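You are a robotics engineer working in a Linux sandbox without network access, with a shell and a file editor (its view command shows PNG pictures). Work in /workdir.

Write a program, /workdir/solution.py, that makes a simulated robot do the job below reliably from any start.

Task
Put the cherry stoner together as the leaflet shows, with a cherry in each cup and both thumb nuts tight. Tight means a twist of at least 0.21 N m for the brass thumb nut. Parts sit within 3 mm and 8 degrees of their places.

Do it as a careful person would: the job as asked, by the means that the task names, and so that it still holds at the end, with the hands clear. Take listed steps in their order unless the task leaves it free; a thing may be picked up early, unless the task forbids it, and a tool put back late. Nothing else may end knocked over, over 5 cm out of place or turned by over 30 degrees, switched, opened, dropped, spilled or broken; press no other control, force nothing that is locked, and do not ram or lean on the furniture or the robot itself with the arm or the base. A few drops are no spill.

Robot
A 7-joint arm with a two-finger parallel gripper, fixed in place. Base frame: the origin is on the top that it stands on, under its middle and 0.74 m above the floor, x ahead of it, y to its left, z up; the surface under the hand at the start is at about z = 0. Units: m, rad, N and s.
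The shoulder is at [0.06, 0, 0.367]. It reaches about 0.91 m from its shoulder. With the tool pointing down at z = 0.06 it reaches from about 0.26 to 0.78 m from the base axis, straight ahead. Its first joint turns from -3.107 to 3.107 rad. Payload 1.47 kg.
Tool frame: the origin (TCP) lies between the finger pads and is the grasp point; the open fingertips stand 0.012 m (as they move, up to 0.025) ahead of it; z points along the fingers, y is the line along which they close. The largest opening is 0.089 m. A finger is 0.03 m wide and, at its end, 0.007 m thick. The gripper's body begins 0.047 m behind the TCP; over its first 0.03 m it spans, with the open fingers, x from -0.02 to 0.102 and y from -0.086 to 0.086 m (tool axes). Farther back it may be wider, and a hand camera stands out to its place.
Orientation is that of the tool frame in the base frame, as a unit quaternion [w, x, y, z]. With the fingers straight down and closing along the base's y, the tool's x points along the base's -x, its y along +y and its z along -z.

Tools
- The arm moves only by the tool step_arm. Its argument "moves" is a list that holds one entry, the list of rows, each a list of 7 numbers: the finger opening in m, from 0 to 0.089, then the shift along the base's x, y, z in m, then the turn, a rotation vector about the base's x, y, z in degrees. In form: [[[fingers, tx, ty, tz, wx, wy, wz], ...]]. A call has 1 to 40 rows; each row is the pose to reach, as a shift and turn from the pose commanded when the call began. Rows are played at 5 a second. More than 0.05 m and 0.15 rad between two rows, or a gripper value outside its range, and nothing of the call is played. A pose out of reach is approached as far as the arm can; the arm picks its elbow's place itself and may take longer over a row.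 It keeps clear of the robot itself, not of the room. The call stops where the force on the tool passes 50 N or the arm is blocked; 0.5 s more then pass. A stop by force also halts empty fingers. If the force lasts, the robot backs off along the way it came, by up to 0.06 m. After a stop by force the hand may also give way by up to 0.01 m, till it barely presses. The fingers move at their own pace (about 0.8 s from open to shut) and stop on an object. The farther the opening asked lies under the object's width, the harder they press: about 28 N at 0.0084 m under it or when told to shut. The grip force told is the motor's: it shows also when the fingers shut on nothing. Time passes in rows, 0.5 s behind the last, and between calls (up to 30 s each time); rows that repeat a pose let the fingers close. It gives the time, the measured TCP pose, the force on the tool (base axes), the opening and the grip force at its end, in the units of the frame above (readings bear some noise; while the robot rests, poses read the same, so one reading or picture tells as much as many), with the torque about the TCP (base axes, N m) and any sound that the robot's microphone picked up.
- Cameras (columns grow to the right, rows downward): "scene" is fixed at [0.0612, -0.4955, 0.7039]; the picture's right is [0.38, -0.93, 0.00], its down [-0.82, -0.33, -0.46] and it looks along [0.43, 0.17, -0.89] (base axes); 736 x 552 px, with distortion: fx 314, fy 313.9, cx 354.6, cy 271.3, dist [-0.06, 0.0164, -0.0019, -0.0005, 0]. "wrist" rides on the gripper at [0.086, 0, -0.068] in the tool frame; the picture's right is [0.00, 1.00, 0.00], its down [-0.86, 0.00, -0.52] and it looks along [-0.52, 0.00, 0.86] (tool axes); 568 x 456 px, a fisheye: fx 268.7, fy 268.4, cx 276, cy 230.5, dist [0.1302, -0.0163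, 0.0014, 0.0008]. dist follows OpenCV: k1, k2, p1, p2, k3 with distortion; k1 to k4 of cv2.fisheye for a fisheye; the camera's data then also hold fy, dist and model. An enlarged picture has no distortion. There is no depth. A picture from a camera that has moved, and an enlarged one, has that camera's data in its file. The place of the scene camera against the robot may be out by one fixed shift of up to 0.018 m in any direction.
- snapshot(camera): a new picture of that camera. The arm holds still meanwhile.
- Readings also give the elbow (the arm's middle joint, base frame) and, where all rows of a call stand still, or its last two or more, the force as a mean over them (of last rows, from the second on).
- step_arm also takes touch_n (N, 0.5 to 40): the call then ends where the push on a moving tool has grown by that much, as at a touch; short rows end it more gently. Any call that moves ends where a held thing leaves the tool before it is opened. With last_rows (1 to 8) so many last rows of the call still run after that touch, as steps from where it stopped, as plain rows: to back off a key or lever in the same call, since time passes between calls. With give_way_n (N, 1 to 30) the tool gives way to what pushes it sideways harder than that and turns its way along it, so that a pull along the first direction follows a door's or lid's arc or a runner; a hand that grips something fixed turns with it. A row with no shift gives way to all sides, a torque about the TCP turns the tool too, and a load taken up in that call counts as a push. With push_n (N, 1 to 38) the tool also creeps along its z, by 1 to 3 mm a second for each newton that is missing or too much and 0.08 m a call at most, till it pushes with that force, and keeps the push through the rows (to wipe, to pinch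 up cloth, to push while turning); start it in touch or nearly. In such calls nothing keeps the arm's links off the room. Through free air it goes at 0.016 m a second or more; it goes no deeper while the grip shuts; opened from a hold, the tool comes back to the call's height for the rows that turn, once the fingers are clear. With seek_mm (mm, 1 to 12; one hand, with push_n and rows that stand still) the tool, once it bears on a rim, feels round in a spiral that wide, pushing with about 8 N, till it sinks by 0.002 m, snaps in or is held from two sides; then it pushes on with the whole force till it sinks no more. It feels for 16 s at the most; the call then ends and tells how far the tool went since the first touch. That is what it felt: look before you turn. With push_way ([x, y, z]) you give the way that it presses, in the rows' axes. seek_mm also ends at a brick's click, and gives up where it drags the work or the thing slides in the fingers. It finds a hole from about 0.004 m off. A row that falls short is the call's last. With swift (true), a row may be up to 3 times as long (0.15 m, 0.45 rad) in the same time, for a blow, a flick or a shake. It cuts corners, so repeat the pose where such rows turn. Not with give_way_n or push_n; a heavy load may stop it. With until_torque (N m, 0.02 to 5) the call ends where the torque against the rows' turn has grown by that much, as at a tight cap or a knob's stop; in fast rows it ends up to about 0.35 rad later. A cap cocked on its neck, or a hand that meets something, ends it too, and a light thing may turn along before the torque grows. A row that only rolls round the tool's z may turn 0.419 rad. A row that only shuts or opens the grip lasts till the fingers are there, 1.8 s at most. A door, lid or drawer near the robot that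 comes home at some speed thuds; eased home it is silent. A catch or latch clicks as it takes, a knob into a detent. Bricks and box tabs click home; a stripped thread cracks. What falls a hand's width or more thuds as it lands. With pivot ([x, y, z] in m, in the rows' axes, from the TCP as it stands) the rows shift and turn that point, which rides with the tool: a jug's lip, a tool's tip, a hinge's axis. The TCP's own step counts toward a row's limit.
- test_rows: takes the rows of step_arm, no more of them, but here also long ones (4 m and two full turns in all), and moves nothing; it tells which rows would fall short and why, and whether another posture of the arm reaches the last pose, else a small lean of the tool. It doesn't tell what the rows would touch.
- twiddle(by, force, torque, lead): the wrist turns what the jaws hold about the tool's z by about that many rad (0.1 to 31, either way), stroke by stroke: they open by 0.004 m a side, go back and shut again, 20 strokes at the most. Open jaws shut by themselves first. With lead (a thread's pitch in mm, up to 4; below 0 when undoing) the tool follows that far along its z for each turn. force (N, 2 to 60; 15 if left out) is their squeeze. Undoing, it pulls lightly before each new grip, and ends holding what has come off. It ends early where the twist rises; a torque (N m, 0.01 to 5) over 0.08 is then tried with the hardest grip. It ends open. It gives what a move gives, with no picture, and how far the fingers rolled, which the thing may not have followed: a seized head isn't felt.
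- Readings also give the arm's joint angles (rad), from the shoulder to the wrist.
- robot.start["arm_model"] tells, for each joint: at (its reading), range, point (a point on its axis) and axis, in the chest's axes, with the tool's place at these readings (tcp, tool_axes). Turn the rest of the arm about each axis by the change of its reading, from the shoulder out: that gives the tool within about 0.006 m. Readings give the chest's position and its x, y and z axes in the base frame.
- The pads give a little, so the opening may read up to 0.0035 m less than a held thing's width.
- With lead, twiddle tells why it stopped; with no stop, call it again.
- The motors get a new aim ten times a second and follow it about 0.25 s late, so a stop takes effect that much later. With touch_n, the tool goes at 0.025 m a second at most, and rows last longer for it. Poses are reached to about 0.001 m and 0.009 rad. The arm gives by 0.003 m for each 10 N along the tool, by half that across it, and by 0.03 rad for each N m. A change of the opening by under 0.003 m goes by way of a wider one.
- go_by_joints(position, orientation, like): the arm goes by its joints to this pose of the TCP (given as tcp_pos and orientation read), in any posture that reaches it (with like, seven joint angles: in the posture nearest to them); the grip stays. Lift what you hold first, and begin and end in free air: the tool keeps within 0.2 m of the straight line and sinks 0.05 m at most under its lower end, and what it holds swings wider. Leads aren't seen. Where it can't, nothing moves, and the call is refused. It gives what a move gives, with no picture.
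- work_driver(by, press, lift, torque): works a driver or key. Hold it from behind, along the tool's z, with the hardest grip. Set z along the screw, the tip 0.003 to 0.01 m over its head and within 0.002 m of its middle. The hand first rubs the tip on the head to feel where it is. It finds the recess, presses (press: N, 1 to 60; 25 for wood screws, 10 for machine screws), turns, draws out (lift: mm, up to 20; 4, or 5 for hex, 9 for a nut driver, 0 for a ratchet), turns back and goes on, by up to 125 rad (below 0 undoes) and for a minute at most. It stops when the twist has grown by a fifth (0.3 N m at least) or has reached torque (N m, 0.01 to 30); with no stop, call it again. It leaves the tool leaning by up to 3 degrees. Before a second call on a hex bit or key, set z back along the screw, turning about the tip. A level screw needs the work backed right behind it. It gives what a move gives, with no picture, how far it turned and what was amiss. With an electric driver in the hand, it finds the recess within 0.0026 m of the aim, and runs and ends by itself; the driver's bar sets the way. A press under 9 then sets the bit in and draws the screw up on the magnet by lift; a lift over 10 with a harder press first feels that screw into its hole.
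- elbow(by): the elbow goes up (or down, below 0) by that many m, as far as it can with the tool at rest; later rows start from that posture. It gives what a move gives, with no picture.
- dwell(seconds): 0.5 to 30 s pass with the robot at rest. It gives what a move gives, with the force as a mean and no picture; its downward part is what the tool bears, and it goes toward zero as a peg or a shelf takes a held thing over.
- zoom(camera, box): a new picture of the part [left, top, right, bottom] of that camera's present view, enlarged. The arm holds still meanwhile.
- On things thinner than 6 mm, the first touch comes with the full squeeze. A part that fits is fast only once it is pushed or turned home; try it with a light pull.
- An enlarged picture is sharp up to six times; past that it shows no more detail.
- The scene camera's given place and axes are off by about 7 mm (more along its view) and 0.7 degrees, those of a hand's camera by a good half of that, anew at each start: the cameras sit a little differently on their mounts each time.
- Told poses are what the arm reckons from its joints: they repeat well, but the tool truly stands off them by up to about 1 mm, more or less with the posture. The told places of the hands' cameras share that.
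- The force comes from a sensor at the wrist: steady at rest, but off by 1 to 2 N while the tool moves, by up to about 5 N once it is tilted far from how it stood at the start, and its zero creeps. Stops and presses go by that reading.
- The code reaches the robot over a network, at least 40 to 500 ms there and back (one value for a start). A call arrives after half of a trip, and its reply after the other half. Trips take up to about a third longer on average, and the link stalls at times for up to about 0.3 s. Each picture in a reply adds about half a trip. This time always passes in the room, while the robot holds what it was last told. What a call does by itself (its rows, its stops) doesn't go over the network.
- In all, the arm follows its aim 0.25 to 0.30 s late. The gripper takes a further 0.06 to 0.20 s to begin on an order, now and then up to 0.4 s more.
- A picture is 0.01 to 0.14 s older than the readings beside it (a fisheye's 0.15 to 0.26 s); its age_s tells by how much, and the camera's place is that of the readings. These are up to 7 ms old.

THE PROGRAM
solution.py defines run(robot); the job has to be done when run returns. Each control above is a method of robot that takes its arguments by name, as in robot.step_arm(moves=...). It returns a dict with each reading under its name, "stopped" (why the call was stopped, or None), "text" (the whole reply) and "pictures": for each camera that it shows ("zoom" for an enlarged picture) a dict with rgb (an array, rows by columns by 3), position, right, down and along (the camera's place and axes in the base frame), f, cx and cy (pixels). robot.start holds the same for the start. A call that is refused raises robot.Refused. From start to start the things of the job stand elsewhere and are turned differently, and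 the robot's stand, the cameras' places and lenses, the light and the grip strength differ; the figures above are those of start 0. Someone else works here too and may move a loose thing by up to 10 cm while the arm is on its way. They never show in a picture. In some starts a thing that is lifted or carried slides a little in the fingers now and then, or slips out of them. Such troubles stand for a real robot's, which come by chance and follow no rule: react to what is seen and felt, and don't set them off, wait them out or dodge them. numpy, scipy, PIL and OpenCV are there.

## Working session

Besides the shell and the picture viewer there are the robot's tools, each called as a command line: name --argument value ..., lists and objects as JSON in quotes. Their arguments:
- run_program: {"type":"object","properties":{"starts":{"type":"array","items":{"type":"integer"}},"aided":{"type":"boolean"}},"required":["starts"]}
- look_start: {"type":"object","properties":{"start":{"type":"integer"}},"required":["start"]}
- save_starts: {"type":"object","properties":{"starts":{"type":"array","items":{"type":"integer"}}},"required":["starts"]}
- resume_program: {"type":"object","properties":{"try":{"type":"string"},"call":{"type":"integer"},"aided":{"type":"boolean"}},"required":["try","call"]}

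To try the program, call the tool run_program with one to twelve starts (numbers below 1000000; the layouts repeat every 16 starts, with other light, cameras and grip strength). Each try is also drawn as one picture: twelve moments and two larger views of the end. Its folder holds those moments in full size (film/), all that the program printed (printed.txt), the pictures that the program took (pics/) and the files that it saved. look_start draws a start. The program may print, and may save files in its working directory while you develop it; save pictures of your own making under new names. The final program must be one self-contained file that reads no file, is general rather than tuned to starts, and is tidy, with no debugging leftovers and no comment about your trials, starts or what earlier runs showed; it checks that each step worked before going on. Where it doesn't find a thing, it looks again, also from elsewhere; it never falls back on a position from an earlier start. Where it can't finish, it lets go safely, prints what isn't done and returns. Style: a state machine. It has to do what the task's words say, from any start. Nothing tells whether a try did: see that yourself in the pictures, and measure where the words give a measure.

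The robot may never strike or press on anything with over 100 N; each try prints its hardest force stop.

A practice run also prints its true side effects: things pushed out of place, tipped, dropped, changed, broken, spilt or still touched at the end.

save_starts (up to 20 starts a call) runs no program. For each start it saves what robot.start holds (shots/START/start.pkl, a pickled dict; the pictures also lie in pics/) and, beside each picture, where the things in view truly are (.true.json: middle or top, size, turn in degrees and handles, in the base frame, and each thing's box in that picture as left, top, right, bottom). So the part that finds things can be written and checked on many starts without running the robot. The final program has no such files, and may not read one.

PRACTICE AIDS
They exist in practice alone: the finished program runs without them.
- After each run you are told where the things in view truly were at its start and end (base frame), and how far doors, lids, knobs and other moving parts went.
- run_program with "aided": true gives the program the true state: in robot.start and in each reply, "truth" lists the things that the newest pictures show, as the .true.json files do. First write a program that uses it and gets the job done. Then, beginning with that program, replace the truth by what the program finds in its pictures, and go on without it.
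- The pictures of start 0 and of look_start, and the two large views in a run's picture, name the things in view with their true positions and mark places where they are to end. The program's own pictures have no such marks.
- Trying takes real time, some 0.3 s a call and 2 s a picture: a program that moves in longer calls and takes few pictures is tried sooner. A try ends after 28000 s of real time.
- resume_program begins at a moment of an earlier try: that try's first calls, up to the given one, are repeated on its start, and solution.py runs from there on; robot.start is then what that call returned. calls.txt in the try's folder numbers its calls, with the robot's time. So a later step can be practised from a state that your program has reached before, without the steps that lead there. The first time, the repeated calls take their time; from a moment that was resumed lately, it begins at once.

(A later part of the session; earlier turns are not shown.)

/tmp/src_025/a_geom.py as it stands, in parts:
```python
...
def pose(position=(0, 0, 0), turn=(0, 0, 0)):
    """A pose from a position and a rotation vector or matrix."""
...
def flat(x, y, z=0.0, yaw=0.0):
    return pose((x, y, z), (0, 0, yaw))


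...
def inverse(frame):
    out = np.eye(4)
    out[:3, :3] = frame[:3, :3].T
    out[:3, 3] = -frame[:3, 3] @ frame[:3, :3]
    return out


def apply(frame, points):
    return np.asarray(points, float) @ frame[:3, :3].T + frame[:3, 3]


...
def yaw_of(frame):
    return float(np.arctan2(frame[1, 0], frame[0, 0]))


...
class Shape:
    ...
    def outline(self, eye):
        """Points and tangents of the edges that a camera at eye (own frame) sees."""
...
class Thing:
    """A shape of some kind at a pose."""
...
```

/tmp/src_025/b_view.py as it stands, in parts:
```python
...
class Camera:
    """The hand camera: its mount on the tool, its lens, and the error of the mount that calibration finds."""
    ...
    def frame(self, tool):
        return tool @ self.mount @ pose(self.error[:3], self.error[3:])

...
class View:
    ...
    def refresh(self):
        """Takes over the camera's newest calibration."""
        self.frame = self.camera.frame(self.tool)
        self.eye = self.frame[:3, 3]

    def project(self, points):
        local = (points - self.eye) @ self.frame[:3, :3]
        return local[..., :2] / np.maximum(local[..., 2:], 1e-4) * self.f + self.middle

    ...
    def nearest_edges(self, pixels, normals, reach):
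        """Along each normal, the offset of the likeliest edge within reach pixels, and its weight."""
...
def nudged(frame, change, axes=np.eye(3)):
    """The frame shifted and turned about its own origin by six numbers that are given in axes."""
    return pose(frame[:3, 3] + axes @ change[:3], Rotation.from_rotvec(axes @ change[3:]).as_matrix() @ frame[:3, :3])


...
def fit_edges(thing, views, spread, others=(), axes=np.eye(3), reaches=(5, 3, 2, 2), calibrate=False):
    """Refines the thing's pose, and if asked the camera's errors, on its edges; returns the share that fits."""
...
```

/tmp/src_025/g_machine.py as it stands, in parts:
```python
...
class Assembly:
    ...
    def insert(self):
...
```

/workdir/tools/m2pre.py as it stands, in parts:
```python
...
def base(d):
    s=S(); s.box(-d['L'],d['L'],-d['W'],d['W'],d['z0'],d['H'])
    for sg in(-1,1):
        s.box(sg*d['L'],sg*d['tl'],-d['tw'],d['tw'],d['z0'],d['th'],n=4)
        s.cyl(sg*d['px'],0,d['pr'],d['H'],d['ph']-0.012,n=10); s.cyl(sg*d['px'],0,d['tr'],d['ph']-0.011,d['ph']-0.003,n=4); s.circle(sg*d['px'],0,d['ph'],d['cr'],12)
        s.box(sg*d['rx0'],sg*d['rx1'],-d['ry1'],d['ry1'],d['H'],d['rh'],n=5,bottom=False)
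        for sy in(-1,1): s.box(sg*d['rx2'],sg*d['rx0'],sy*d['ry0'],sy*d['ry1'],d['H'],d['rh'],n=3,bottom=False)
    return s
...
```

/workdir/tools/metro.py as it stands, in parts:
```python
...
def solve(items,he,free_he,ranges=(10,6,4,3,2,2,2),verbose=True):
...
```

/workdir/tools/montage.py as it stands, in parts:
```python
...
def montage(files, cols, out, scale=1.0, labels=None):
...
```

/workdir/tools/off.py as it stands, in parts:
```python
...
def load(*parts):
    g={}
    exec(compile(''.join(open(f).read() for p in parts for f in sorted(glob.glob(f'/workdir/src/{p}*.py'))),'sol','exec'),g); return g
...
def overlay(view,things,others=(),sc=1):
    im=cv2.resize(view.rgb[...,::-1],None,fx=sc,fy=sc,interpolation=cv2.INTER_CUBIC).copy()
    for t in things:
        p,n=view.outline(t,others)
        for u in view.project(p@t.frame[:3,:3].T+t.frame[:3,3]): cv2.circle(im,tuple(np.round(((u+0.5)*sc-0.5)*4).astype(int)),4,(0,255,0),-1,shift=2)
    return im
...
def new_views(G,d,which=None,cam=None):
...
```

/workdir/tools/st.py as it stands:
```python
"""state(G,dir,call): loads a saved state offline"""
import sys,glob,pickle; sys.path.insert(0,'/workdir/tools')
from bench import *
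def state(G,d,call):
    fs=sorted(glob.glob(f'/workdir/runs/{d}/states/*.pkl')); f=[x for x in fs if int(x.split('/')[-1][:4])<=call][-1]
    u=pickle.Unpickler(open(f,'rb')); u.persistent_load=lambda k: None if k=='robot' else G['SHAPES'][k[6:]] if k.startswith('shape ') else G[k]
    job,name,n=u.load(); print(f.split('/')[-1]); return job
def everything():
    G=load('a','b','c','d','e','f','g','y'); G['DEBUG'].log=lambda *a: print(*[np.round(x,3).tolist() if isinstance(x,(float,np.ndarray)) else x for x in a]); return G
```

```bash
cd /workdir && cat tools/bench.py tools/off.py tools/vv.py; sed -n 1,336p src/a_geom.py
```

```text
"""helpers: true frames for logged views"""
import sys,re; sys.path.insert(0,'/workdir/tools')
from off import *
from scipy.spatial.transform import Rotation
np.set_printoptions(precision=2,suppress=True,linewidth=170)
BASES={}
def metas(d): return [pickle.load(open(f,'rb')) for f in sorted(glob.glob(d+'/views/*.pkl'))]
def true_frame(G,t):
    k=NAMES[t['name']]; c=np.array(t['centre']); h={'tub':.018,'guard':.014,'plate':.012,'head':.0375,'dish':.006,'board':.013}.get(k,0)
    return G['flat'](*(c-(0,0,h)),np.radians(t['yaw']))
def events(d,pat):
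    for l in open(d+'/log.txt'):
        m=re.match(r'\[(\d+)s v(-?\d+)\]\s+(.*)',l)
        if m and re.search(pat,m.group(3)): yield int(m.group(2)),m.group(3)
def nearest(T,kind,p):
    T=[t for t in T if NAMES.get(t['name'])==kind]
    return min(T,key=lambda t:np.linalg.norm(np.array(t['centre'])-p)) if T else None
def vec(s): return np.array(eval(re.search(r'\[[-\d., e]+\]',s).group(0)))
import sys,glob,json,pickle,cv2,numpy as np
sys.path.insert(0,'/workdir/tools')
from montage import montage
def load(*parts):
    g={}
    exec(compile(''.join(open(f).read() for p in parts for f in sorted(glob.glob(f'/workdir/src/{p}*.py'))),'sol','exec'),g); return g
def pic(f):
    j=json.load(open(f.replace('.png','.json'))); j['rgb']=cv2.imread(f)[...,::-1].copy(); return j
SURV=sorted(glob.glob('/workdir/runs/00[78]_start*'))
def truth(d):
    T=pickle.load(open(d+'/truth.pkl','rb')); return T
def start_of(n): return pickle.load(open(f'/workdir/shots/{n%16}/start.pkl','rb'))
def overlay(view,things,others=(),sc=1):
    im=cv2.resize(view.rgb[...,::-1],None,fx=sc,fy=sc,interpolation=cv2.INTER_CUBIC).copy()
    for t in things:
        p,n=view.outline(t,others)
        for u in view.project(p@t.frame[:3,:3].T+t.frame[:3,3]): cv2.circle(im,tuple(np.round(((u+0.5)*sc-0.5)*4).astype(int)),4,(0,255,0),-1,shift=2)
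    return im
def old_views(g,d,cam,opening=0.089):
    """Views of a run that logged no TCP: the shift is taken from the start picture."""
    w=json.load(open(d+'/pics/000_wrist.json')); ax=g['picture_axes']
    n=int(d.split('start')[-1]); s=start_of(n); R=lambda p: ax(p)@cam.mount[:3,:3].T
    shift=np.array(s['pictures']['wrist']['position'])-s['tcp_pos']-R(s['pictures']['wrist'])@cam.PLACE if n<16 else 0
    P=[pic(f) for f in sorted(glob.glob(d+'/pics/*zoom.png'))]
    return [g['View'](p,cam,np.array(p['position'])-shift-R(p)@cam.PLACE,opening) for p in P]
NAMES={'white stone tub':'tub','white cup plate':'plate','ripe cherry':'cherry','clear splash guard':'guard','red punch head':'head','coil spring':'spring','brass thumb nut':'nut','shallow cherry dish':'dish','peg board':'board','stoner leaflet':'leaflet'}
def survey(G,d):
    cam=G['Camera'](start_of(int(d[-2:]))); V=old_views(G,d,cam)
    cam.table_colour=np.median(np.concatenate([v.image[::4,::4].reshape(-1,3) for v in V]),0)
    ch=G['Chart'](V,(0.4,0,0),0.75); b=G['Thing']('base',G['candidates'](ch,'base')[0][1])
    G['search_edges'](b,V,[.004,.004,0,0,0,.04]); s=G['fit_edges'](b,V,[.01,.01,.0005,0,0,.05],reaches=(8,6,4,3,2,2,1.5),calibrate=True)
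    return cam,V,b,s,ch
import os
def new_views(G,d,which=None,cam=None):
    cam=cam or G['Camera'](pickle.load(open(d+'/start.pkl','rb')) if os.path.exists(d+'/start.pkl') else start_of(int(d.split('start')[-1])))
    F=sorted(glob.glob(d+'/pics/*zoom.png'),key=lambda f:int(f.split('/')[-1].split('_')[0])); M=sorted(glob.glob(d+'/views/*.pkl')); F=F[len(F)-len(M):] if len(F)>len(M) else F
    V=[];T={}
    for i in (range(len(M)) if which is None else which):
        m=pickle.load(open(M[i],'rb')); p=pic(F[i]); assert abs(p['f']-m['p']['f'])<.2 and abs(p['cx']-m['p']['cx'])<.2
        if which is not None: cam.error,cam.table_colour=m['error'],m['colour']
        v=G['View'](p,cam,m['tcp'],m['gap']); v.n=i; v.meta=m; V.append(v)
        for t in m['truth'] or []: T[t['name'],tuple(t['centre'])]=t
    return cam,V,list(T.values())
def survey2(G,d):
    cam,V,T=new_views(G,d)
    cam.table_colour=np.median(np.concatenate([v.image[::4,::4].reshape(-1,3) for v in V]),0)
    ch=G['Chart'](V,(0.4,0,0),0.75); b=G['Thing']('base',G['candidates'](ch,'base')[0][1])
    G['search_edges'](b,V,[.004,.004,0,0,0,.04]); s=G['fit_edges'](b,V,[.01,.01,.0005,0,0,.05],reaches=(8,6,4,3,2,2,1.5),calibrate=True)
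    return cam,V,T,b,s,ch
"""vv.py dir cols scale n n n : montage of views"""
import sys; sys.path.insert(0,'/workdir/tools')
from off import *
d='runs/'+sys.argv[1]; F=sorted(glob.glob(d+'/pics/*zoom.png'),key=lambda f:int(f.split('/')[-1].split('_')[0])); M=len(glob.glob(d+'/views/*.pkl')); F=F[len(F)-M:] if len(F)>M else F
N=list(map(int,sys.argv[4:])); I=[cv2.imread(F[n]) for n in N]; I=[np.uint8(np.clip(i*(105/np.mean(i)),0,255)) for i in I]
montage(I,int(sys.argv[2]),'viz/a.png',float(sys.argv[3]),N)
"""Assembles the six-cherry stoner as its leaflet shows.

The hand camera finds every part by colour and then by fitting the part's edges. Grips and paths are chosen
with a box model of the hand. A state machine takes the parts through the leaflet's steps and checks each one.
Lengths are in metres unless a name or a table says millimetres; poses are 4 x 4 matrices in the base frame.
"""
import contextlib
import functools
import itertools

import cv2
import numpy as np
from scipy import ndimage
from scipy.spatial import cKDTree
from scipy.spatial.transform import Rotation
import pickle, time, os, sys  #D

MM = 0.001
UP = np.array([0.0, 0.0, 1.0])
SHOULDER = np.array([0.06, 0.0, 0.367])


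# ---------------------------------------------------------------- poses

def pose(position=(0, 0, 0), turn=(0, 0, 0)):
    """A pose from a position and a rotation vector or matrix."""
    turn = np.asarray(turn, float)
    out = np.eye(4)
    out[:3, :3] = (Rotation.from_matrix(turn) if turn.ndim == 2 else Rotation.from_rotvec(turn)).as_matrix()
    out[:3, 3] = position
    return out


def flat(x, y, z=0.0, yaw=0.0):
    return pose((x, y, z), (0, 0, yaw))


def raised(frame, height):
    return flat(0, 0, height) @ frame


def inverse(frame):
    out = np.eye(4)
    out[:3, :3] = frame[:3, :3].T
    out[:3, 3] = -frame[:3, 3] @ frame[:3, :3]
    return out


def apply(frame, points):
    return np.asarray(points, float) @ frame[:3, :3].T + frame[:3, 3]


def turn_of(matrix):
    return Rotation.from_matrix(matrix[:3, :3]).as_rotvec()


def yaw_of(frame):
    return float(np.arctan2(frame[1, 0], frame[0, 0]))


def lean_of(frame):
    return float(np.arccos(np.clip(frame[2, 2], -1, 1)))


def distance(a, b):
    return float(np.linalg.norm(a[:3, 3] - b[:3, 3]))


def angle_between(a, b):
    return float(np.linalg.norm(turn_of(b @ inverse(a))))


def unit(v):
    return v / (np.linalg.norm(v, axis=-1, keepdims=True) + 1e-12)


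def turn_between(a, b):
    """The smallest rotation vector that takes direction a to direction b."""
    return unit(np.cross(a, b)) * np.arctan2(np.linalg.norm(np.cross(a, b)), a @ b)


# ---------------------------------------------------------------- shapes

class Shape:
    """A rigid thing made of boxes and upright cylinders, with the edges that a camera sees of it. Built in mm."""

    def __init__(self):
        self.boxes, self.cylinders, self.rods, self.balls = [], [], [], []
        self.edges = np.zeros((0, 4, 3))
        self.cloud = np.zeros((0, 3))

    def _edge(self, points, tangent, face_a=UP, face_b=-UP):
        """Edge samples; one counts where just one of its two faces is turned to the camera."""
        rows = np.broadcast_arrays(np.asarray(points) * MM, tangent, face_a, face_b)
        self.edges = np.concatenate([self.edges, np.stack(rows, 1)])

    def box(self, xs, ys, zs, seen=True, trim=2.0, grain=5.0):
        span = np.sort(np.array([xs, ys, zs], float), 1)
        self.boxes.append(span.T * MM)
        axes = [np.linspace(a, b, int(np.ceil((b - a) / grain)) + 1) for a, b in span]
        grid = np.stack(np.meshgrid(*axes), -1).reshape(-1, 3)
        skin = np.any((grid[:, :2] == span[:2, 0]) | (grid[:, :2] == span[:2, 1]), 1) | (grid[:, 2] == span[2, 1])
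        self.cloud = np.vstack([self.cloud, grid[skin] * MM])
        for along, (i, j) in ((0, (1, 2)), (1, (0, 2)), (2, (0, 1))):
            a, b = span[along] + (trim, -trim)
            if not seen or b - a < 6:
                continue
            for side_i, side_j in itertools.product((0, 1), repeat=2):
                points = np.zeros((int(np.clip((b - a) / 6, 3, 24)), 3))
                points[:, along] = np.linspace(a, b, len(points))
                points[:, i], points[:, j] = span[i, side_i], span[j, side_j]
                eye = np.eye(3)
                self._edge(points, eye[along], eye[i] * (2 * side_i - 1), eye[j] * (2 * side_j - 1))
        return self

    def lip(self, start, end):
        """A straight edge that shows from all sides."""
        self._edge(np.linspace(start, end, 20), unit(np.subtract(end, start)))
        return self

    def circle(self, x, y, z, radius, count=16, rim=0):
        """A level circle; with rim (1 on top, -1 below) it counts only as a cylinder's outline."""
        angle = np.arange(count) * 2 * np.pi / count
        out = np.c_[np.cos(angle), np.sin(angle), 0 * angle]
        faces = (out, rim * UP) if rim else ()
        self._edge((x, y, z) + radius * out, np.cross(UP, out), *faces)
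        return self

    def cylinder(self, x, y, radius, z0, z1, seen=True):
        self.cylinders.append(np.array([x, y, radius, z0, z1]) * MM)
        if seen:
            self.rods.append(self.cylinders[-1])
        angle = np.linspace(0, 2 * np.pi, int(max(8, radius * 1.6)), endpoint=False)
        rings = [(radius, z) for z in np.linspace(z0, z1, int(np.ceil((z1 - z0) / 4)) + 1)] + [(radius / 2, z1)]
        points = [np.c_[x + r * np.cos(angle), y + r * np.sin(angle), z + 0 * angle] for r, z in rings]
        self.cloud = np.vstack([self.cloud, np.vstack(points) * MM])
        return self

    def ball(self, radius):
        self.balls.append(radius * MM)
        k = np.arange(120) + 0.5
        z = 1 - k / 60
        self.cloud = np.c_[np.sqrt(1 - z * z) * np.cos(2.4 * k), np.sqrt(1 - z * z) * np.sin(2.4 * k), z] * radius * MM
        return self

    def outline(self, eye):
        """Points and tangents of the edges that a camera at eye (own frame) sees."""
        points, tangents, face_a, face_b = self.edges.transpose(1, 0, 2)
        keep = np.sum(face_a * (eye - points), 1) * np.sum(face_b * (eye - points), 1) < 0
        points, tangents = [points[keep]], [tangents[keep]]
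        for x, y, radius, z0, z1 in self.rods:
            reach = np.hypot(eye[0] - x, eye[1] - y)
            if reach > 2 * radius:
                z = np.linspace(z0, z1, int(np.clip((z1 - z0) / (3 * MM), 4, 14)) + 2)[1:-1]
                for side in (-1, 1):
                    angle = np.arctan2(eye[1] - y, eye[0] - x) + side * np.arccos(radius / reach)
                    points.append(np.c_[0 * z + x + radius * np.cos(angle), 0 * z + y + radius * np.sin(angle), z])
                    tangents.append(np.tile(UP, (len(z), 1)))
        for radius in self.balls:
            a = unit(np.cross(eye, (0.3, 1.0, 0.0)))
            angle = np.arange(32)[:, None] * np.pi / 16
            out = a * np.cos(angle) + np.cross(unit(eye), a) * np.sin(angle)
            points.append(radius * out)
            tangents.append(np.cross(unit(eye), out))
        points, tangents = np.vstack(points), np.vstack(tangents)
        clear = ~self.hides(eye, points, -0.2 * MM)
        return points[clear], tangents[clear]

    def hides(self, eye, points, margin=0.0):
        """Which points the solids, grown by margin, hide from eye (own frame)."""
        ray = eye - points + 1e-12
        hidden = np.zeros(len(points), bool)
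        for low, high in self.boxes:
            a, b = (low - margin - points) / ray, (high + margin - points) / ray
            hidden |= np.maximum(np.minimum(a, b).max(1), 0) < np.minimum(np.maximum(a, b).min(1), 1)
        for x, y, radius, z0, z1 in self.cylinders:
            off = points[:, :2] - (x, y)
            a, b = np.sum(ray[:, :2] ** 2, 1), np.sum(off * ray[:, :2], 1)
            root = np.sqrt(np.maximum(b * b - a * (np.sum(off ** 2, 1) - (radius + margin) ** 2), 0))
            ends = (np.array([[z0 - margin], [z1 + margin]]) - points[:, 2]) / ray[:, 2]
            enter = np.maximum(np.maximum((-b - root) / a, ends.min(0)), 0)
            hidden |= enter < np.minimum(np.minimum((-b + root) / a, ends.max(0)), 1)
        for radius in self.balls:
            share = np.clip(-np.sum(points * ray, 1) / np.sum(ray * ray, 1), 0, 1)
            hidden |= np.linalg.norm(points + share[:, None] * ray, axis=1) < radius + margin
        return hidden

    def gap_to(self, points, most=0.02):
        """The least distance, up to most, from the solids to any of the points (own frame); below zero inside."""
        points = points[np.all((points > self.bounds[0] - most) & (points < self.bounds[1] + most), 1)]
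        if not len(points):
            return most
        offs = [np.linalg.norm(points, axis=1, keepdims=True) - radius for radius in self.balls]
        if self.boxes:
            low, high = np.transpose(self.boxes, (1, 0, 2))
            offs.append(np.abs(points[:, None] - (low + high) / 2) - (high - low) / 2)
        for x, y, radius, z0, z1 in self.cylinders:
            offs.append(np.c_[np.hypot(points[:, 0] - x, points[:, 1] - y) - radius,
                              np.abs(points[:, 2] - (z0 + z1) / 2) - (z1 - z0) / 2])
        gaps = [np.sqrt(np.sum(np.maximum(o, 0) ** 2, -1)) + np.minimum(o.max(-1), 0) for o in offs]
        return min(most, *(float(gap.min()) for gap in gaps))

    def bounds(self):
        return np.array([self.cloud.min(0), self.cloud.max(0)])


POST_X, POST_TOP = 88.0, 143.0
CUPS = [(x, y) for x in (-38.0, 0.0, 38.0) for y in (-20.0, 20.0)]
SIDES = (-1, 1)


def add_pocket(shape, z0, z1, seen):
    for side in SIDES:
        shape.box((65 * side, 68 * side), (-48, 48), (z0, z1), seen=False)
        for other in SIDES:
            shape.box((30.5 * side, 68 * side), (45 * other, 48 * other), (z0, z1), seen=seen)


def base_shape():
    shape = Shape().box((-104, 104), (-57, 57), (0, 10))
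    add_pocket(shape, 10, 17.5, False)
    for side in SIDES:
        shape.box((104 * side, 126.6 * side), (-11.7, 11.7), (0, 3.7))
        shape.cylinder(POST_X * side, 0, 3.95, 10, POST_TOP - 4).circle(POST_X * side, 0, POST_TOP, 3, 32)
        shape.cylinder(POST_X * side, 0, 3, POST_TOP - 4, POST_TOP, seen=False)
    return shape


def plate_shape():
    shape = Shape().box((-100, 100), (-49, 49), (0, 6))
    add_pocket(shape, 6, 12, True)
    for side in SIDES:
        shape.cylinder(POST_X * side, 0, 9, 6, 24, seen=False)
        shape.circle(POST_X * side, 0, 24, 9, 20, 1).circle(POST_X * side, 0, 24, 4.5, 24)
    for x, y in CUPS:
        shape.cylinder(x, y, 13.5, 6, 12.4, seen=False)
    return shape


def head_shape():
    shape = Shape().box((-100, 100), (-29, 29), (36.5, 43.6)).cylinder(0, 0, 21, 52, 73, seen=False)
    for side in SIDES:
        shape.circle(POST_X * side, 0, 43.6, 4.75, 20)
    for x, y in CUPS:
        shape.cylinder(x, y, 3, 0, 36.5, seen=False)
    return shape


def walled_shape(height, trim):
    shape = Shape()
    for side in SIDES:
        shape.box((-64, 64), (41.4 * side, 44 * side), (0, height), trim=trim)
        shape.box((61.4 * side, 64 * side), (-44, 44), (0, height), trim=trim)
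    return shape


def nut_shape():
    shape = Shape().cylinder(0, 0, 14.9, -2.5, 7.5).cylinder(0, 0, 8, -7.5, -2.5, seen=False)
    return shape.circle(0, 0, 7.5, 14.9, 40).circle(0, 0, -2.5, 14.9, 40, -1).circle(0, 0, 7.5, 4.25, 20)


def spring_shape():
    return Shape().cylinder(0, 0, 7.55, -24.7, 24.7).circle(0, 0, 24.3, 7.55, 24, 1).circle(0, 0, -24.3, 7.55, 24, -1)


def dish_shape():
    shape = Shape().box((-80, 80), (-55, 55), (0, 4), seen=False)
    for side in SIDES:
        shape.box((-78, 78), (52.5 * side, 57.8 * side), (4, 12), seen=False).lip((-66, 58 * side, 12), (66, 58 * side, 12))
        shape.box((77.5 * side, 82.8 * side), (-53, 53), (4, 12), seen=False).lip((83 * side, -41, 12), (83 * side, 41, 12))
    return shape


SHAPES = {
    "base": base_shape(), "plate": plate_shape(), "head": head_shape(), "dish": dish_shape(),
    "tub": walled_shape(36, 8).box((-63, 63), (-43, 43), (0, 2), seen=False), "guard": walled_shape(28, 4),
    "nut": nut_shape(), "spring": spring_shape(), "cherry": Shape().ball(11.4),
    "board": Shape().box((-50, 50), (-50, 50), (0, 12)),
    "stand": Shape().box((-60, 141), (-136, 210), (64, 100), seen=False, grain=8)
                    .box((10, 120), (-55, 55), (100, 300), seen=False, grain=12),
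}


def tip_ahead(opening):
    """How far the fingertips stand ahead of the TCP."""
    return float(np.interp(opening / MM, (5, 16, 30, 45, 67, 89), (24.7, 25.1, 24.7, 23.1, 19.3, 12))) * MM


@functools.lru_cache(None)
def _hand(opening_mm, camera):
    half, tip = opening_mm / 2, tip_ahead(opening_mm * MM) / MM
    elbow_y, elbow_z = (np.interp(opening_mm, (0, 45, 89), column) for column in ((53, 73, 87), (-45, -54, -72)))
    boxes = [((-31, 31), (-53, 53), (-90, -47)), ((-38, 38), (-53, 53), (-160, -90)),
             ((-45, 45), (-45, 45), (-260, -160)), ((-58, -34), (-17, 17), (-124, -84))]
    if camera:
        boxes += [((74, 112), (-14, 14), (-101, -66)), ((37, 85), (-8, 8), (-130, -88))]
    for side in SIDES:
        boxes += [((-15.5, 15.5), (side * half, side * (half + 7)), (tip - 42, tip)),
                  ((-8, 8), (side * half, side * (half + 14)), (tip - 42, tip - 9)),
                  ((-15, 15), (side * (half - 1), side * (half + 17)), (tip - 58, tip - 40))]
        ys, zs = np.linspace(half + 17, elbow_y, 4), np.linspace(tip - 42, elbow_z + 6, 4)
        boxes += [((-15, 15), (side * ys[i], side * ys[i + 1]), (elbow_z - 25, zs[i])) for i in range(3)]
    shape = Shape()
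    for spans in boxes:
        shape.box(*spans, seen=False, grain=1000)
    shape.cloud = np.array([corner for box in shape.boxes for corner in itertools.product(*box.T)])
    return shape


def hand_shape(opening, camera=True):
    """The hand as boxes in the tool frame; its cloud holds their corners."""
    return _hand(int(round(opening / MM)), camera)


class Thing:
    """A shape of some kind at a pose."""

    def __init__(self, kind, frame, shape=None):
        self.kind, self.frame, self.shape = kind, frame, shape or SHAPES[kind]
        self.setbacks, self.times_set_aside, self.times_tightened, self.failed_grips = 0, 0, 0, []

    @property
    def position(self):
        return self.frame[:3, 3]

    @property
    def cloud(self):
        return apply(self.frame, self.shape.cloud)

    def hides(self, eye, points, margin):
        back = inverse(self.frame)
        return self.shape.hides(apply(back, eye), apply(back, points), margin)

    def gap_to(self, points, most=0.02):
        return self.shape.gap_to(apply(inverse(self.frame), points), most)
```

```bash
cd /workdir && cat > /tmp/t17.py <<'EOF'
import sys,time; sys.path.insert(0,'/workdir/tools')
from st import *
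G=everything(); globals().update({k:v for k,v in G.items() if not k.startswith('__')})
s=sys.argv[1]; d='025_start'+s
job=state(G,d,60); base=job.scene.base
cam,V,T=new_views(G,'runs/'+d,list(range(2,9))); cam.error=job.arm.camera.error
I=[]
for v in V:
    v.refresh(); im=overlay(v,[base]); I.append(np.uint8(np.clip(im*(115/np.mean(im)),0,255))); print(v.f, v.rgb.shape)
montage(I[:6],3,'viz/a.png',1.0,list(range(6)))
EOF
python /tmp/t17.py 84
```

```text
0028_survey.pkl
655.3 (568, 568, 3)
379.4 (568, 568, 3)
447.8 (568, 568, 3)
404.5 (568, 568, 3)
462.4 (568, 568, 3)
660.8 (568, 568, 3)
825.0 (568, 568, 3)
```

View /workdir/viz/a.png

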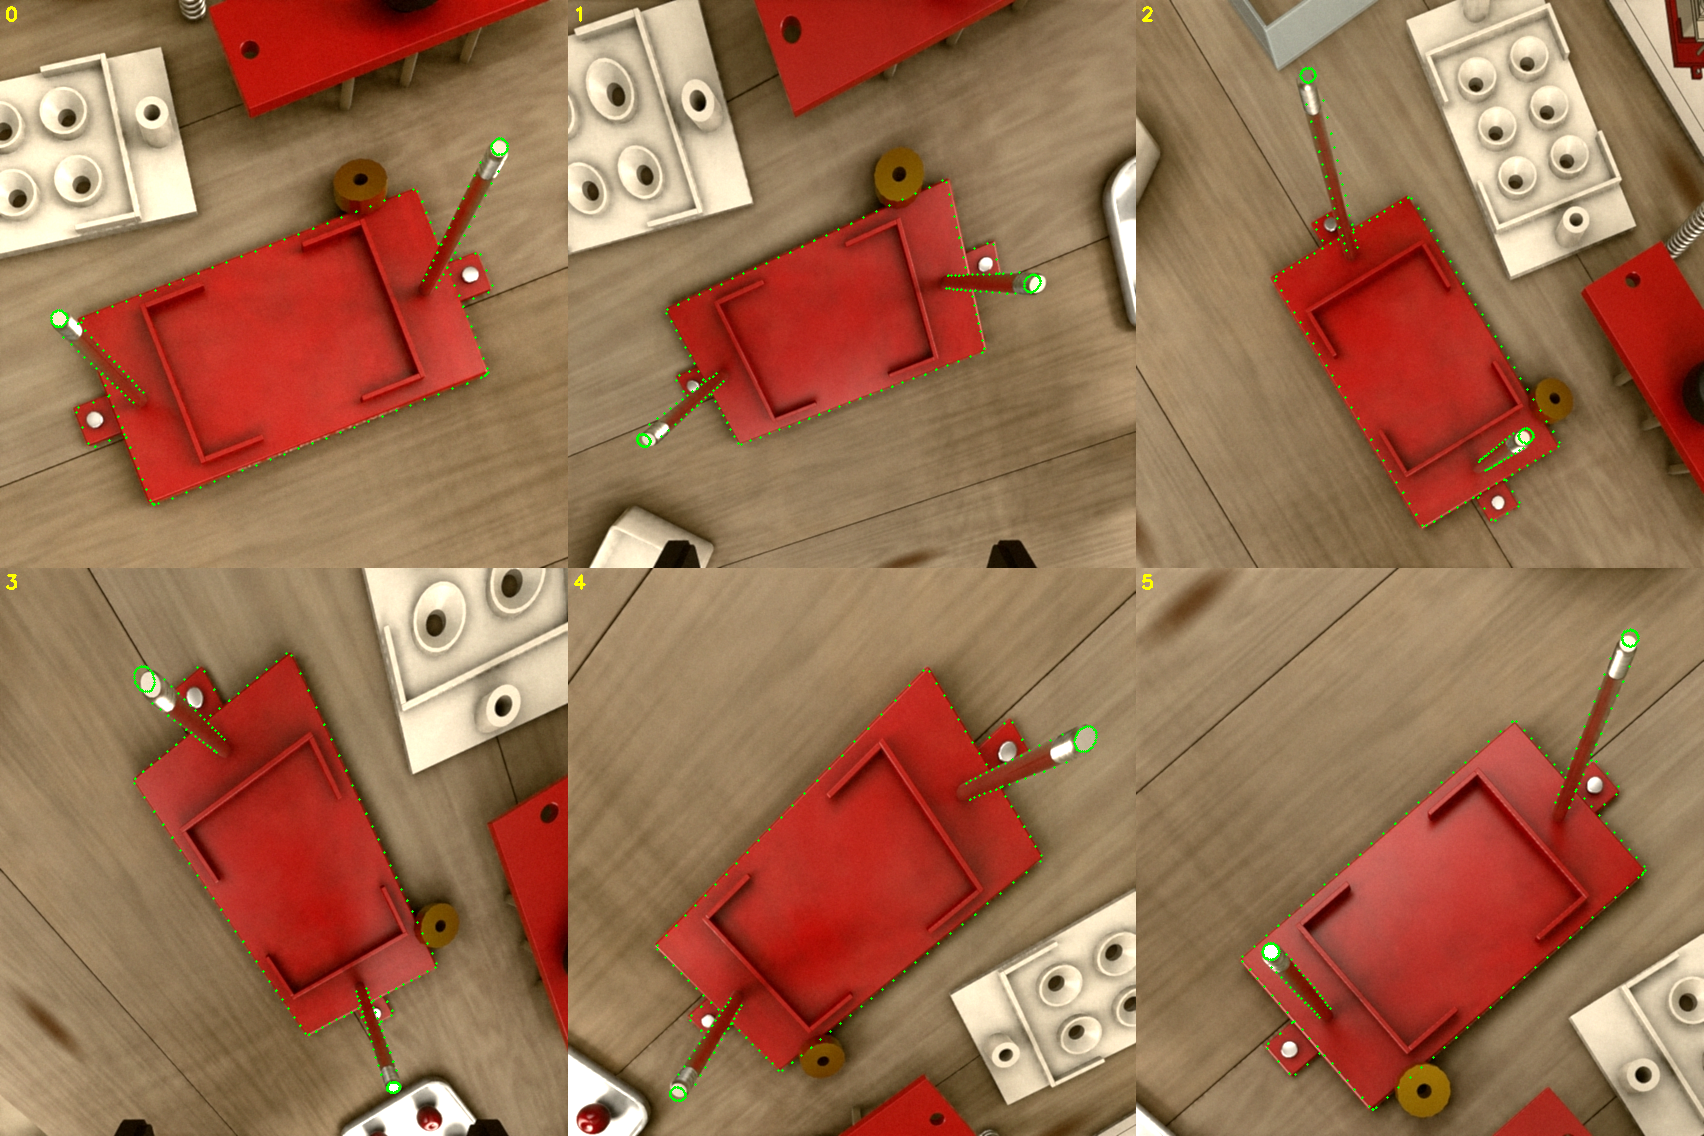

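```bash
cd /workdir && cat > /tmp/t18.py <<'EOF'
import sys,time; sys.path.insert(0,'/workdir/tools')
from st import *
G=everything(); globals().update({k:v for k,v in G.items() if not k.startswith('__')})
for s in sys.argv[1:]:
    d='025_start'+s
    job=state(G,d,60); base=job.scene.base; est=job.arm.camera.error.copy()
    cam,V,T=new_views(G,'runs/'+d,list(range(2,9)))
    y=np.round(yaw_of(base.frame)/(np.pi/4))*np.pi/4
    p=np.round(base.position/0.005)*0.005 if y==0 else {'81':(0.435,0.1167,0),'86':(0.4702,0.152,0)}[s]
    print(s,'est',est*1e3,p)
    for v in V:
        cam.error=est.copy(); v.refresh(); b=Thing('base',flat(*p[:2],0,y))
        old=Camera.ERROR_SPREAD; Camera.ERROR_SPREAD=old*3
        sh=fit_edges(b,[v],(0,)*6,reaches=(12,8,6,4,3,2,2),calibrate=True); Camera.ERROR_SPREAD=old
        P=apply(inverse(v.frame),b.position); cam0=cam.error.copy(); cam.error=np.zeros(6); v.refresh(); P0=apply(inverse(v.frame),b.position)
        print('  ',round(sh,2),cam0*1e3,'apparent shift',(P-P0)*1e3,'range',P[2].round(3),np.round(v.meta['joints'],2))
EOF
python /tmp/t18.py 84 80 90 83
```

```text
0028_survey.pkl
84 est [ -0.03  -3.42  -7.14   1.72  -4.81 -12.3 ] [ 0.44 -0.23 -0.  ]
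   0.87 [-1.58 -4.03 -8.2  -2.75  2.33  1.83] apparent shift [0.46 2.97 7.88] range 0.387 [-0.72  0.19  0.83  2.06 -0.64  1.31  2.35]
   0.87 [-3.18 -2.41 -7.44  2.06  4.5   3.41] apparent shift [1.53 3.01 7.63] range 0.289 [-1.03  0.03  0.65  2.34 -0.16  0.78  1.68]
   0.82 [-0.94 -3.12 -6.01  0.2  -1.35  2.97] apparent shift [1.08 3.19 6.03] range 0.328 [-0.19 -0.85 -0.8   3.15 -1.32  0.38  0.79]
   0.82 [-3.31 -3.73 -8.45 -6.61  2.47  3.55] apparent shift [2.22 1.84 7.73] range 0.285 [ 0.64 -0.34 -1.18  2.5  -0.46  0.77  0.35]
   0.86 [-2.17 -3.32 -8.51 -5.26 -7.91 -1.67] apparent shift [4.62 1.82 7.89] range 0.287 [ 0.95 -0.68 -1.57  2.3  -0.72  0.97 -1.02]
   0.89 [-1.92 -2.4  -9.73  4.42 -9.08 -2.47] apparent shift [ 5.76  4.14 10.22] range 0.389 [ 0.67 -1.02 -1.53  2.09 -0.5   1.22 -1.45]
   0.89 [-4.36 -4.29 -8.75 -6.62 -1.59 -0.58] apparent shift [5.2  1.2  7.63] range 0.467 [ 0.21 -0.69 -0.68  2.32 -0.38  1.21 -0.15]
0028_survey.pkl
80 est [ 1.83  2.45  1.14 -5.12 -4.88  5.26] [ 0.44 -0.23 -0.  ]
   0.89 [ 1.64  1.05  0.95 -9.17 -8.22  3.18] apparent shift [ 1.08 -4.54 -2.11] range 0.378 [-0.14  0.16  0.22  2.04 -0.56  1.26  2.28]
   0.91 [-0.49  2.22  0.99 -3.78 -2.    3.21] apparent shift [ 0.7  -3.29 -1.42] range 0.278 [-0.42  0.05  0.04  2.31 -0.14  0.78  1.66]
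   0.84 [ 1.83  0.36  1.84 -1.88 -5.15  5.09] apparent shift [-0.67 -0.97 -2.03] range 0.32 [-0.41 -0.68 -0.49  3.16 -1.03  0.14  0.63]
   0.83 [ 1.12  1.55  0.58 -3.64 -1.99  5.68] apparent shift [-1.16 -2.58 -0.96] range 0.281 [ 0.34 -0.16 -0.86  2.48 -0.19  0.72  0.14]
   0.91 [ 3.55  1.5   1.1  -8.24 -4.5   5.47] apparent shift [-2.86 -3.78 -1.93] range 0.281 [ 0.31  0.09 -1.01  2.31  0.25  0.8  -1.74]
   0.9 [ 3.25  2.36  0.76 -4.65 -3.47  3.38] apparent shift [-2.35 -4.1  -1.31] range 0.377 [-0.18  0.27 -1.02  2.03  0.72  1.36 -2.39]
   0.9 [ 0.7   0.55  0.01 -6.23 -0.84  4.58] apparent shift [-1.06 -3.42 -1.02] range 0.461 [-0.18 -0.52 -0.39  2.31 -0.13  1.13 -0.37]
0028_survey.pkl
90 est [ 0.24 -3.67 -6.54  6.16 -3.15 -3.6 ] [ 0.49 -0.18 -0.  ]
   0.93 [ 0.08 -3.1  -6.72  4.07  0.05 -9.53] apparent shift [0.96 4.62 7.17] range 0.387 [-0.05  0.19  0.25  2.   -0.57  1.27  2.27]
   0.92 [-2.01 -3.03 -5.95  1.33  7.58 -7.07] apparent shift [0.5  3.37 6.03] range 0.29 [-0.34  0.09  0.1   2.26 -0.15  0.8   1.66]
   0.74 [-0.59 -4.73 -6.77  0.02 -1.04 -9.29] apparent shift [1.89 4.69 6.78] range 0.328 [-0.38 -0.6  -0.25  3.16 -0.59  0.04  0.36]
   0.83 [-2.59 -5.03 -6.98 -2.42  7.15 -7.59] apparent shift [1.37 4.3  6.69] range 0.284 [ 0.11 -0.08 -0.51  2.45 -0.06  0.7   0.04]
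   0.9 [  0.78  -6.05  -7.08  -1.11  -4.24 -12.3 ] apparent shift [1.72 5.79 6.95] range 0.285 [ 0.    0.1  -0.56  2.27  0.21  0.79 -1.7 ]
   0.9 [  1.4   -5.04  -6.94   5.5   -5.31 -12.18] apparent shift [2.15 7.24 7.58] range 0.387 [-0.3   0.24 -0.74  2.    0.66  1.32 -2.33]
   0.9 [-3.11 -6.88 -7.19 -3.48  3.48 -9.34] apparent shift [3.03 5.26 6.61] range 0.466 [-0.21 -0.45 -0.26  2.28 -0.03  1.11 -0.45]
0028_survey.pkl
83 est [-2.06 -1.55  0.04  3.01  2.79 -0.27] [ 0.44 -0.23 -0.  ]
   0.94 [-1.67 -2.29 -0.21  0.04  0.91  2.32] apparent shift [1.05 2.31 0.22] range 0.379 [-0.68  0.18  0.79  2.06 -0.63  1.3   2.33]
   0.95 [-3.01 -0.96  0.52  3.91  5.97  4.14] apparent shift [ 0.9   2.06 -0.12] range 0.282 [-0.98  0.04  0.61  2.33 -0.18  0.78  1.69]
   0.9 [-2.08 -1.37  1.28  5.14  0.98  2.67] apparent shift [ 1.5   3.02 -0.76] range 0.322 [-0.19 -0.82 -0.78  3.14 -1.32  0.35  0.81]
   0.91 [-3.42 -2.29 -0.18 -1.68  7.11  5.99] apparent shift [0.8  1.81 0.02] range 0.279 [ 0.66 -0.32 -1.2   2.49 -0.44  0.77  0.32]
   0.92 [-2.83 -1.8  -0.3   1.67  4.5   4.48] apparent shift [1.1  2.24 0.5 ] range 0.281 [ 0.97 -0.66 -1.58  2.29 -0.7   0.97 -1.03]
   0.95 [-1.39 -2.67 -0.77 -0.63 -1.34  1.37] apparent shift [1.74 2.42 0.69] range 0.38 [ 0.7  -1.01 -1.54  2.07 -0.49  1.22 -1.46]
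   0.92 [-3.68 -3.28 -0.45 -2.4   4.35  4.28] apparent shift [0.98 2.16 0.07] range 0.46 [ 0.21 -0.68 -0.67  2.32 -0.38  1.2  -0.15]
```

```bash
cd /workdir && python -c "
import pickle
s=pickle.load(open('runs/025_start84/start.pkl','rb')); print(s['arm_model']); print({k:v for k,v in s.items() if 'chest' in k}); print(s['joint angles'],s['tcp_pos'])
m=pickle.load(open('runs/025_start84/views/020.pkl','rb')); print(m['truth'][:2], m['p'])
"
```

```text
{'at': [-1.05331, -0.00733, 0.00524, 1.9998, -0.00471, 1.14563, 2.09736], 'range': [[-3.05433, 3.05433], [-2.02458, 2.05949], [-3.05433, 3.05433], [-0.05236, 3.15905], [-3.05433, 3.05433], [-1.65806, 3.10669], [-3.05433, 3.05433]], 'point': [[0.06, 0.0, 0.0], [0.06, 0.0, 0.0], [0.0589, 0.0019, 0.293], [0.0852, -0.0436, 0.2934], [0.257, -0.3419, 0.2239], [0.257, -0.3419, 0.2239], [0.2949, -0.4081, 0.1272]], 'axis': [[0.0, 0.0, 1.0], [0.869, 0.4948, 0.0], [-0.0036, 0.0064, 1.0], [0.8664, 0.4994, 0.0], [0.4556, -0.7905, -0.4093], [0.8654, 0.5011, -0.0044], [-0.002, -0.0052, -1.0]], 'slides': [False, False, False, False, False, False, False], 'tcp': [0.2946, -0.4089, -0.0226], 'tool_axes': [[-1.0, 0.0018, 0.002], [0.0018, 1.0, -0.0052], [-0.002, -0.0052, -1.0]]}
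{'chest position': [-0.0001, -0.0002, 0.3669], 'chest axes': [[1.0, 0.0, 0.0], [0.0, 1.0, 0.0], [0.0, 0.0, 1.0]]}
[-1.052, -0.007, 0.005, 2.0, -0.005, 1.145, 2.098] [0.2947, -0.4089, 0.3444]
[{'name': 'white stone tub', 'centre': [0.698, -0.077, 0.018], 'size': [0.128, 0.088, 0.036], 'yaw': -146.0, 'tilt': 0, 'foot_top_z': [0.0, 0.036]}, {'name': 'white cup plate', 'centre': [0.549, -0.381, 0.012], 'size': [0.2, 0.098, 0.024], 'yaw': 171.0, 'tilt': 0, 'foot_top_z': [0.0, 0.024]}] {'position': array([ 0.2188, -0.4093,  0.479 ]), 'right': array([-0.9503, -0.3113, -0.0021]), 'down': array([-0.3085,  0.9411,  0.1388]), 'along': array([-0.0413,  0.1325, -0.9904]), 'f': 388.8, 'cx': 283.8, 'cy': 447.5, 'age_s': 0.234}
```

```bash
cd /workdir && cat > /tmp/t19.py <<'EOF'
import sys,time; sys.path.insert(0,'/workdir/tools')
from st import *
G=everything(); globals().update({k:v for k,v in G.items() if not k.startswith('__')})
def twists(model,q):
    """rows: (axis, point) per joint in the base frame"""
    F=flat(0,0,0.367); A=[];P=[]
    for at,p,a,qi in zip(model['at'],np.array(model['point']),np.array(model['axis']),q):
        A.append(F[:3,:3]@a); P.append(apply(F,p)); F=F@pose(p,a*(qi-at))@pose(-p)
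    return np.array(A),np.array(P),apply(F,model['tcp'])
def bundle(things,V,cam,model,sj,reaches,links=0):
    dq=np.zeros(7); moved=np.zeros((len(things),3)); told=[v.tool.copy() for v in V]
    TW=[twists(model,v.meta['joints']) for v in V]
    n=13+3*len(things)
    stiff=1/np.r_[Camera.ERROR_SPREAD,np.array([1e-3,1,1,1,1,1,1e-3])*sj+1e-7,[.01,.01,.05]*len(things)]**2
    for reach in reaches:
        rows=[];offs=[];ws=[];ids=[]
        for k,th in enumerate(things):
            for j,(v,(A,P,_)) in enumerate(zip(V,TW)):
                pts,nr=v.outline(th,[o for o in things if o is not th])
                if len(pts)<8: continue
                pts=apply(th.frame,pts); px=v.project(pts); turn=v.frame[:3,:3]
                o,w=v.nearest_edges(px,nr,reach); depth=(pts-v.eye)@turn[:,2]
                pull=np.c_[nr*v.f,-np.sum(nr*(px-v.middle),1)]/depth[:,None]@turn.T
                r=np.zeros((len(pts),n)); r[:,:3]=-pull@turn; r[:,3:6]=-np.cross(pts-v.eye,pull)@turn
                r[:,6:13]=-np.einsum('nk,njk->nj',pull,np.cross(A,pts[:,None]-P))
                r[:,13+3*k:16+3*k]=np.c_[pull[:,:2],np.cross(pts-th.position,pull)[:,2]]
                rows.append(r);offs.append(o);ws.append(w);ids.append(np.full(len(o),j))
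        rows=np.vstack(rows);offs=np.concatenate(offs);ws=np.concatenate(ws);ids=np.concatenate(ids)
        held=np.r_[cam.error,dq,moved.ravel()]; step=np.zeros(n)
        for width in (reach,reach/2,reach/3,reach/3):
            t=0.3*ws/(1+((offs-rows@step)/width)**2)**2
            step=np.linalg.solve(rows.T*t@rows+np.diag(stiff),rows.T@(t*offs)-stiff*held)
        good=ws*(np.abs(offs-rows@step)<0.6*reach)
        cam.error=cam.error+step[:6]; dq+=step[6:13]; m=step[13:].reshape(-1,3); moved+=m
        for th,x in zip(things,m): th.frame=nudged(th.frame,np.array([x[0],x[1],0,0,0,x[2]]))
        for v,t0,(A,P,_) in zip(V,told,TW):
            v.tool=corrected(t0,A,P,dq); v.refresh()
    for v,t0 in zip(V,told): v.tool=t0
    return good.mean(),np.array([good[ids==j].mean() for j in np.unique(ids)]),dq
def corrected(t0,A,P,dq): return nudged(t0,np.r_[dq@np.cross(A,t0[:3,3]-P),dq@A])
if __name__=='__main__':
  for s in sys.argv[1:]:
    d='025_start'+s; model=pickle.load(open(f'runs/{d}/start.pkl','rb'))['arm_model']
    job=state(G,d,60); base=job.scene.base
    cam,V,T=new_views(G,'runs/'+d,list(range(0,9)))
    print(s,'fk err',max(np.linalg.norm(twists(model,v.meta['joints'])[2]-v.tool[:3,3]) for v in V))
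    for sj in (0,0.001,0.003):
        cam.error=np.zeros(6); [v.refresh() for v in V]; b=Thing('base',base.frame)
        sh,per,dq=bundle([b],V,cam,model,sj,(24,16,12,8,6,4,3,2,2))
        print('  ',sj,round(sh,3),per,(b.position*1e3)[:2],round(np.degrees(yaw_of(b.frame)),2),cam.error*1e3,dq*1e3)
EOF
python /tmp/t19.py 84 80 90 81 83 87 92 | grep -v pkl
```

```text
84 fk err 0.001004916438279459
   0 0.671 [0.86 0.85 0.58 0.6  0.43 0.69 0.53 0.77 0.75] [ 441.39 -226.37] -0.05 [-0.41 -3.99 -8.75 -1.09 -7.76 -1.27] [ 0.  0.  0. -0.  0.  0.  0.]
   0.001 0.809 [0.85 0.84 0.87 0.83 0.72 0.76 0.87 0.71 0.83] [ 440.46 -224.92] 0.11 [-2.68 -2.94 -8.45  1.25 -0.95 -2.96] [ 0.    1.51 -0.   -1.32  3.78  3.13 -0.  ]
   0.003 0.85 [0.8  0.9  0.89 0.9  0.77 0.85 0.94 0.74 0.87] [ 439.91 -224.95] 0.04 [-3.16 -3.03 -8.64  0.8   0.49 -2.09] [ 0.    2.18 -0.14 -1.91  4.27  4.59 -0.  ]
80 fk err 0.0009024785697260018
   0 0.765 [0.73 0.86 0.77 0.84 0.51 0.71 0.77 0.87 0.83] [ 438.52 -224.24] 0.07 [ 2.09  2.41  1.28 -5.02 -5.06  3.02] [-0. -0. -0. -0.  0. -0.  0.]
   0.001 0.863 [0.79 0.89 0.89 0.91 0.77 0.82 0.83 0.95 0.9 ] [ 439.52 -224.88] 0.03 [ 1.63  1.56  2.04 -6.49 -3.4   1.88] [-0.   -1.46 -1.27 -1.1   1.   -0.68  0.  ]
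   0.003 0.876 [0.84 0.88 0.91 0.87 0.84 0.86 0.85 0.93 0.88] [ 439.58 -225.9 ] -0.09 [ 1.45  1.2   2.58 -7.07 -2.39  2.43] [ 0.   -2.13 -3.09 -2.11  0.69 -0.38  0.  ]
90 fk err 0.0006993659248862842
   0 0.814 [0.85 0.88 0.91 0.82 0.68 0.89 0.74 0.88 0.68] [ 489.81 -176.25] -0.41 [ 0.14 -3.77 -6.58  5.67 -2.76 -3.55] [-0. -0.  0.  0.  0.  0. -0.]
   0.001 0.846 [0.87 0.86 0.93 0.86 0.72 0.86 0.76 0.92 0.83] [ 489.2  -175.61] -0.24 [-0.04 -3.52 -6.89  5.07 -1.5  -6.1 ] [-0.    0.62  0.66  0.13  0.33  1.32 -0.  ]
   0.003 0.86 [0.87 0.86 0.92 0.91 0.77 0.86 0.8  0.92 0.82] [ 488.97 -176.18] -0.3 [-0.32 -3.3  -6.89  5.77 -0.56 -5.85] [ 0.    2.49 -0.29 -1.88  0.25  2.76 -0.  ]
81 fk err 0.0006977555360225147
   0 0.724 [0.8  0.7  0.75 0.48 0.8  0.77 0.71 0.67 0.83] [432.52 116.17] 45.07 [-2.34  0.24  1.31  4.61 -3.01  1.08] [ 0.  0.  0. -0. -0. -0.  0.]
   0.001 0.833 [0.86 0.81 0.69 0.79 0.92 0.9  0.91 0.73 0.89] [433.84 116.4 ] 45.05 [-1.89 -0.18  1.3   5.38 -4.82  0.67] [ 0.    1.63  1.62  0.04 -1.71 -0.57  0.  ]
   0.003 0.866 [0.88 0.86 0.86 0.85 0.89 0.94 0.77 0.86 0.91] [434.27 116.44] 45.07 [-1.78 -0.44  1.34  4.54 -5.82  0.77] [ 0.    2.11  1.88  0.45 -3.17 -1.46  0.  ]
83 fk err 0.0008385776420073646
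   0 0.917 [0.9  0.92 0.93 0.87 0.89 0.97 0.97 0.89 0.92] [ 440.   -225.33] 0.14 [-2.02 -1.59  0.    2.8   2.3   0.66] [ 0.  0. -0.  0.  0.  0. -0.]
   0.001 0.925 [0.92 0.92 0.92 0.96 0.85 0.98 0.93 0.94 0.92] [ 439.46 -225.19] 0.03 [-2.25 -1.49 -0.19  2.82  2.22  2.71] [0.   0.66 0.08 0.05 0.04 1.09 0.  ]
   0.003 0.925 [0.92 0.93 0.92 0.95 0.84 0.98 0.91 0.98 0.9 ] [ 439.37 -225.18] 0.0 [-2.28 -1.48 -0.25  2.9   2.07  3.14] [ 0.    0.91  0.16  0.04 -0.04  1.3   0.  ]
87 fk err 0.001195188454682521
   0 0.784 [0.85 0.9  0.88 0.77 0.64 0.81 0.68 0.76 0.76] [ 439.79 -174.62] 0.03 [ 1.55  1.56  1.81  2.76 -1.6  -1.07] [ 0.  0.  0. -0. -0.  0.  0.]
   0.001 0.815 [0.84 0.9  0.89 0.9  0.68 0.84 0.69 0.8  0.79] [ 439.61 -174.8 ] 0.05 [ 1.4   1.81  1.93  4.74 -1.57 -1.1 ] [ 0.    0.84  0.45 -0.39 -0.02  0.79  0.  ]
   0.003 0.811 [0.84 0.9  0.87 0.88 0.68 0.83 0.7  0.8  0.79] [ 439.51 -174.78] 0.04 [ 1.34  1.9   1.86  5.05 -1.52 -1.01] [ 0.    1.09  0.45 -0.4   0.09  0.97  0.  ]
92 fk err 0.0008105841657879135
   0 0.743 [0.79 0.89 0.52 0.77 0.47 0.86 0.83 0.81 0.76] [ 440.29 -174.85] 0.14 [-2.47  2.49  0.16  0.8   6.99 -2.5 ] [-0. -0. -0.  0. -0.  0. -0.]
   0.001 0.795 [0.85 0.87 0.8  0.83 0.67 0.87 0.73 0.75 0.77] [ 439.27 -174.75] 0.04 [-1.99  3.66 -0.5   4.    4.46 -0.62] [ 0.   -0.22 -0.78  1.41 -1.33  1.05 -0.  ]
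   0.003 0.795 [0.85 0.87 0.81 0.85 0.67 0.89 0.71 0.75 0.76] [ 439.04 -174.81] 0.04 [-1.91  3.75 -0.59  3.96  4.33 -0.64] [ 0.   -0.14 -0.96  1.6  -1.52  1.19 -0.  ]
```

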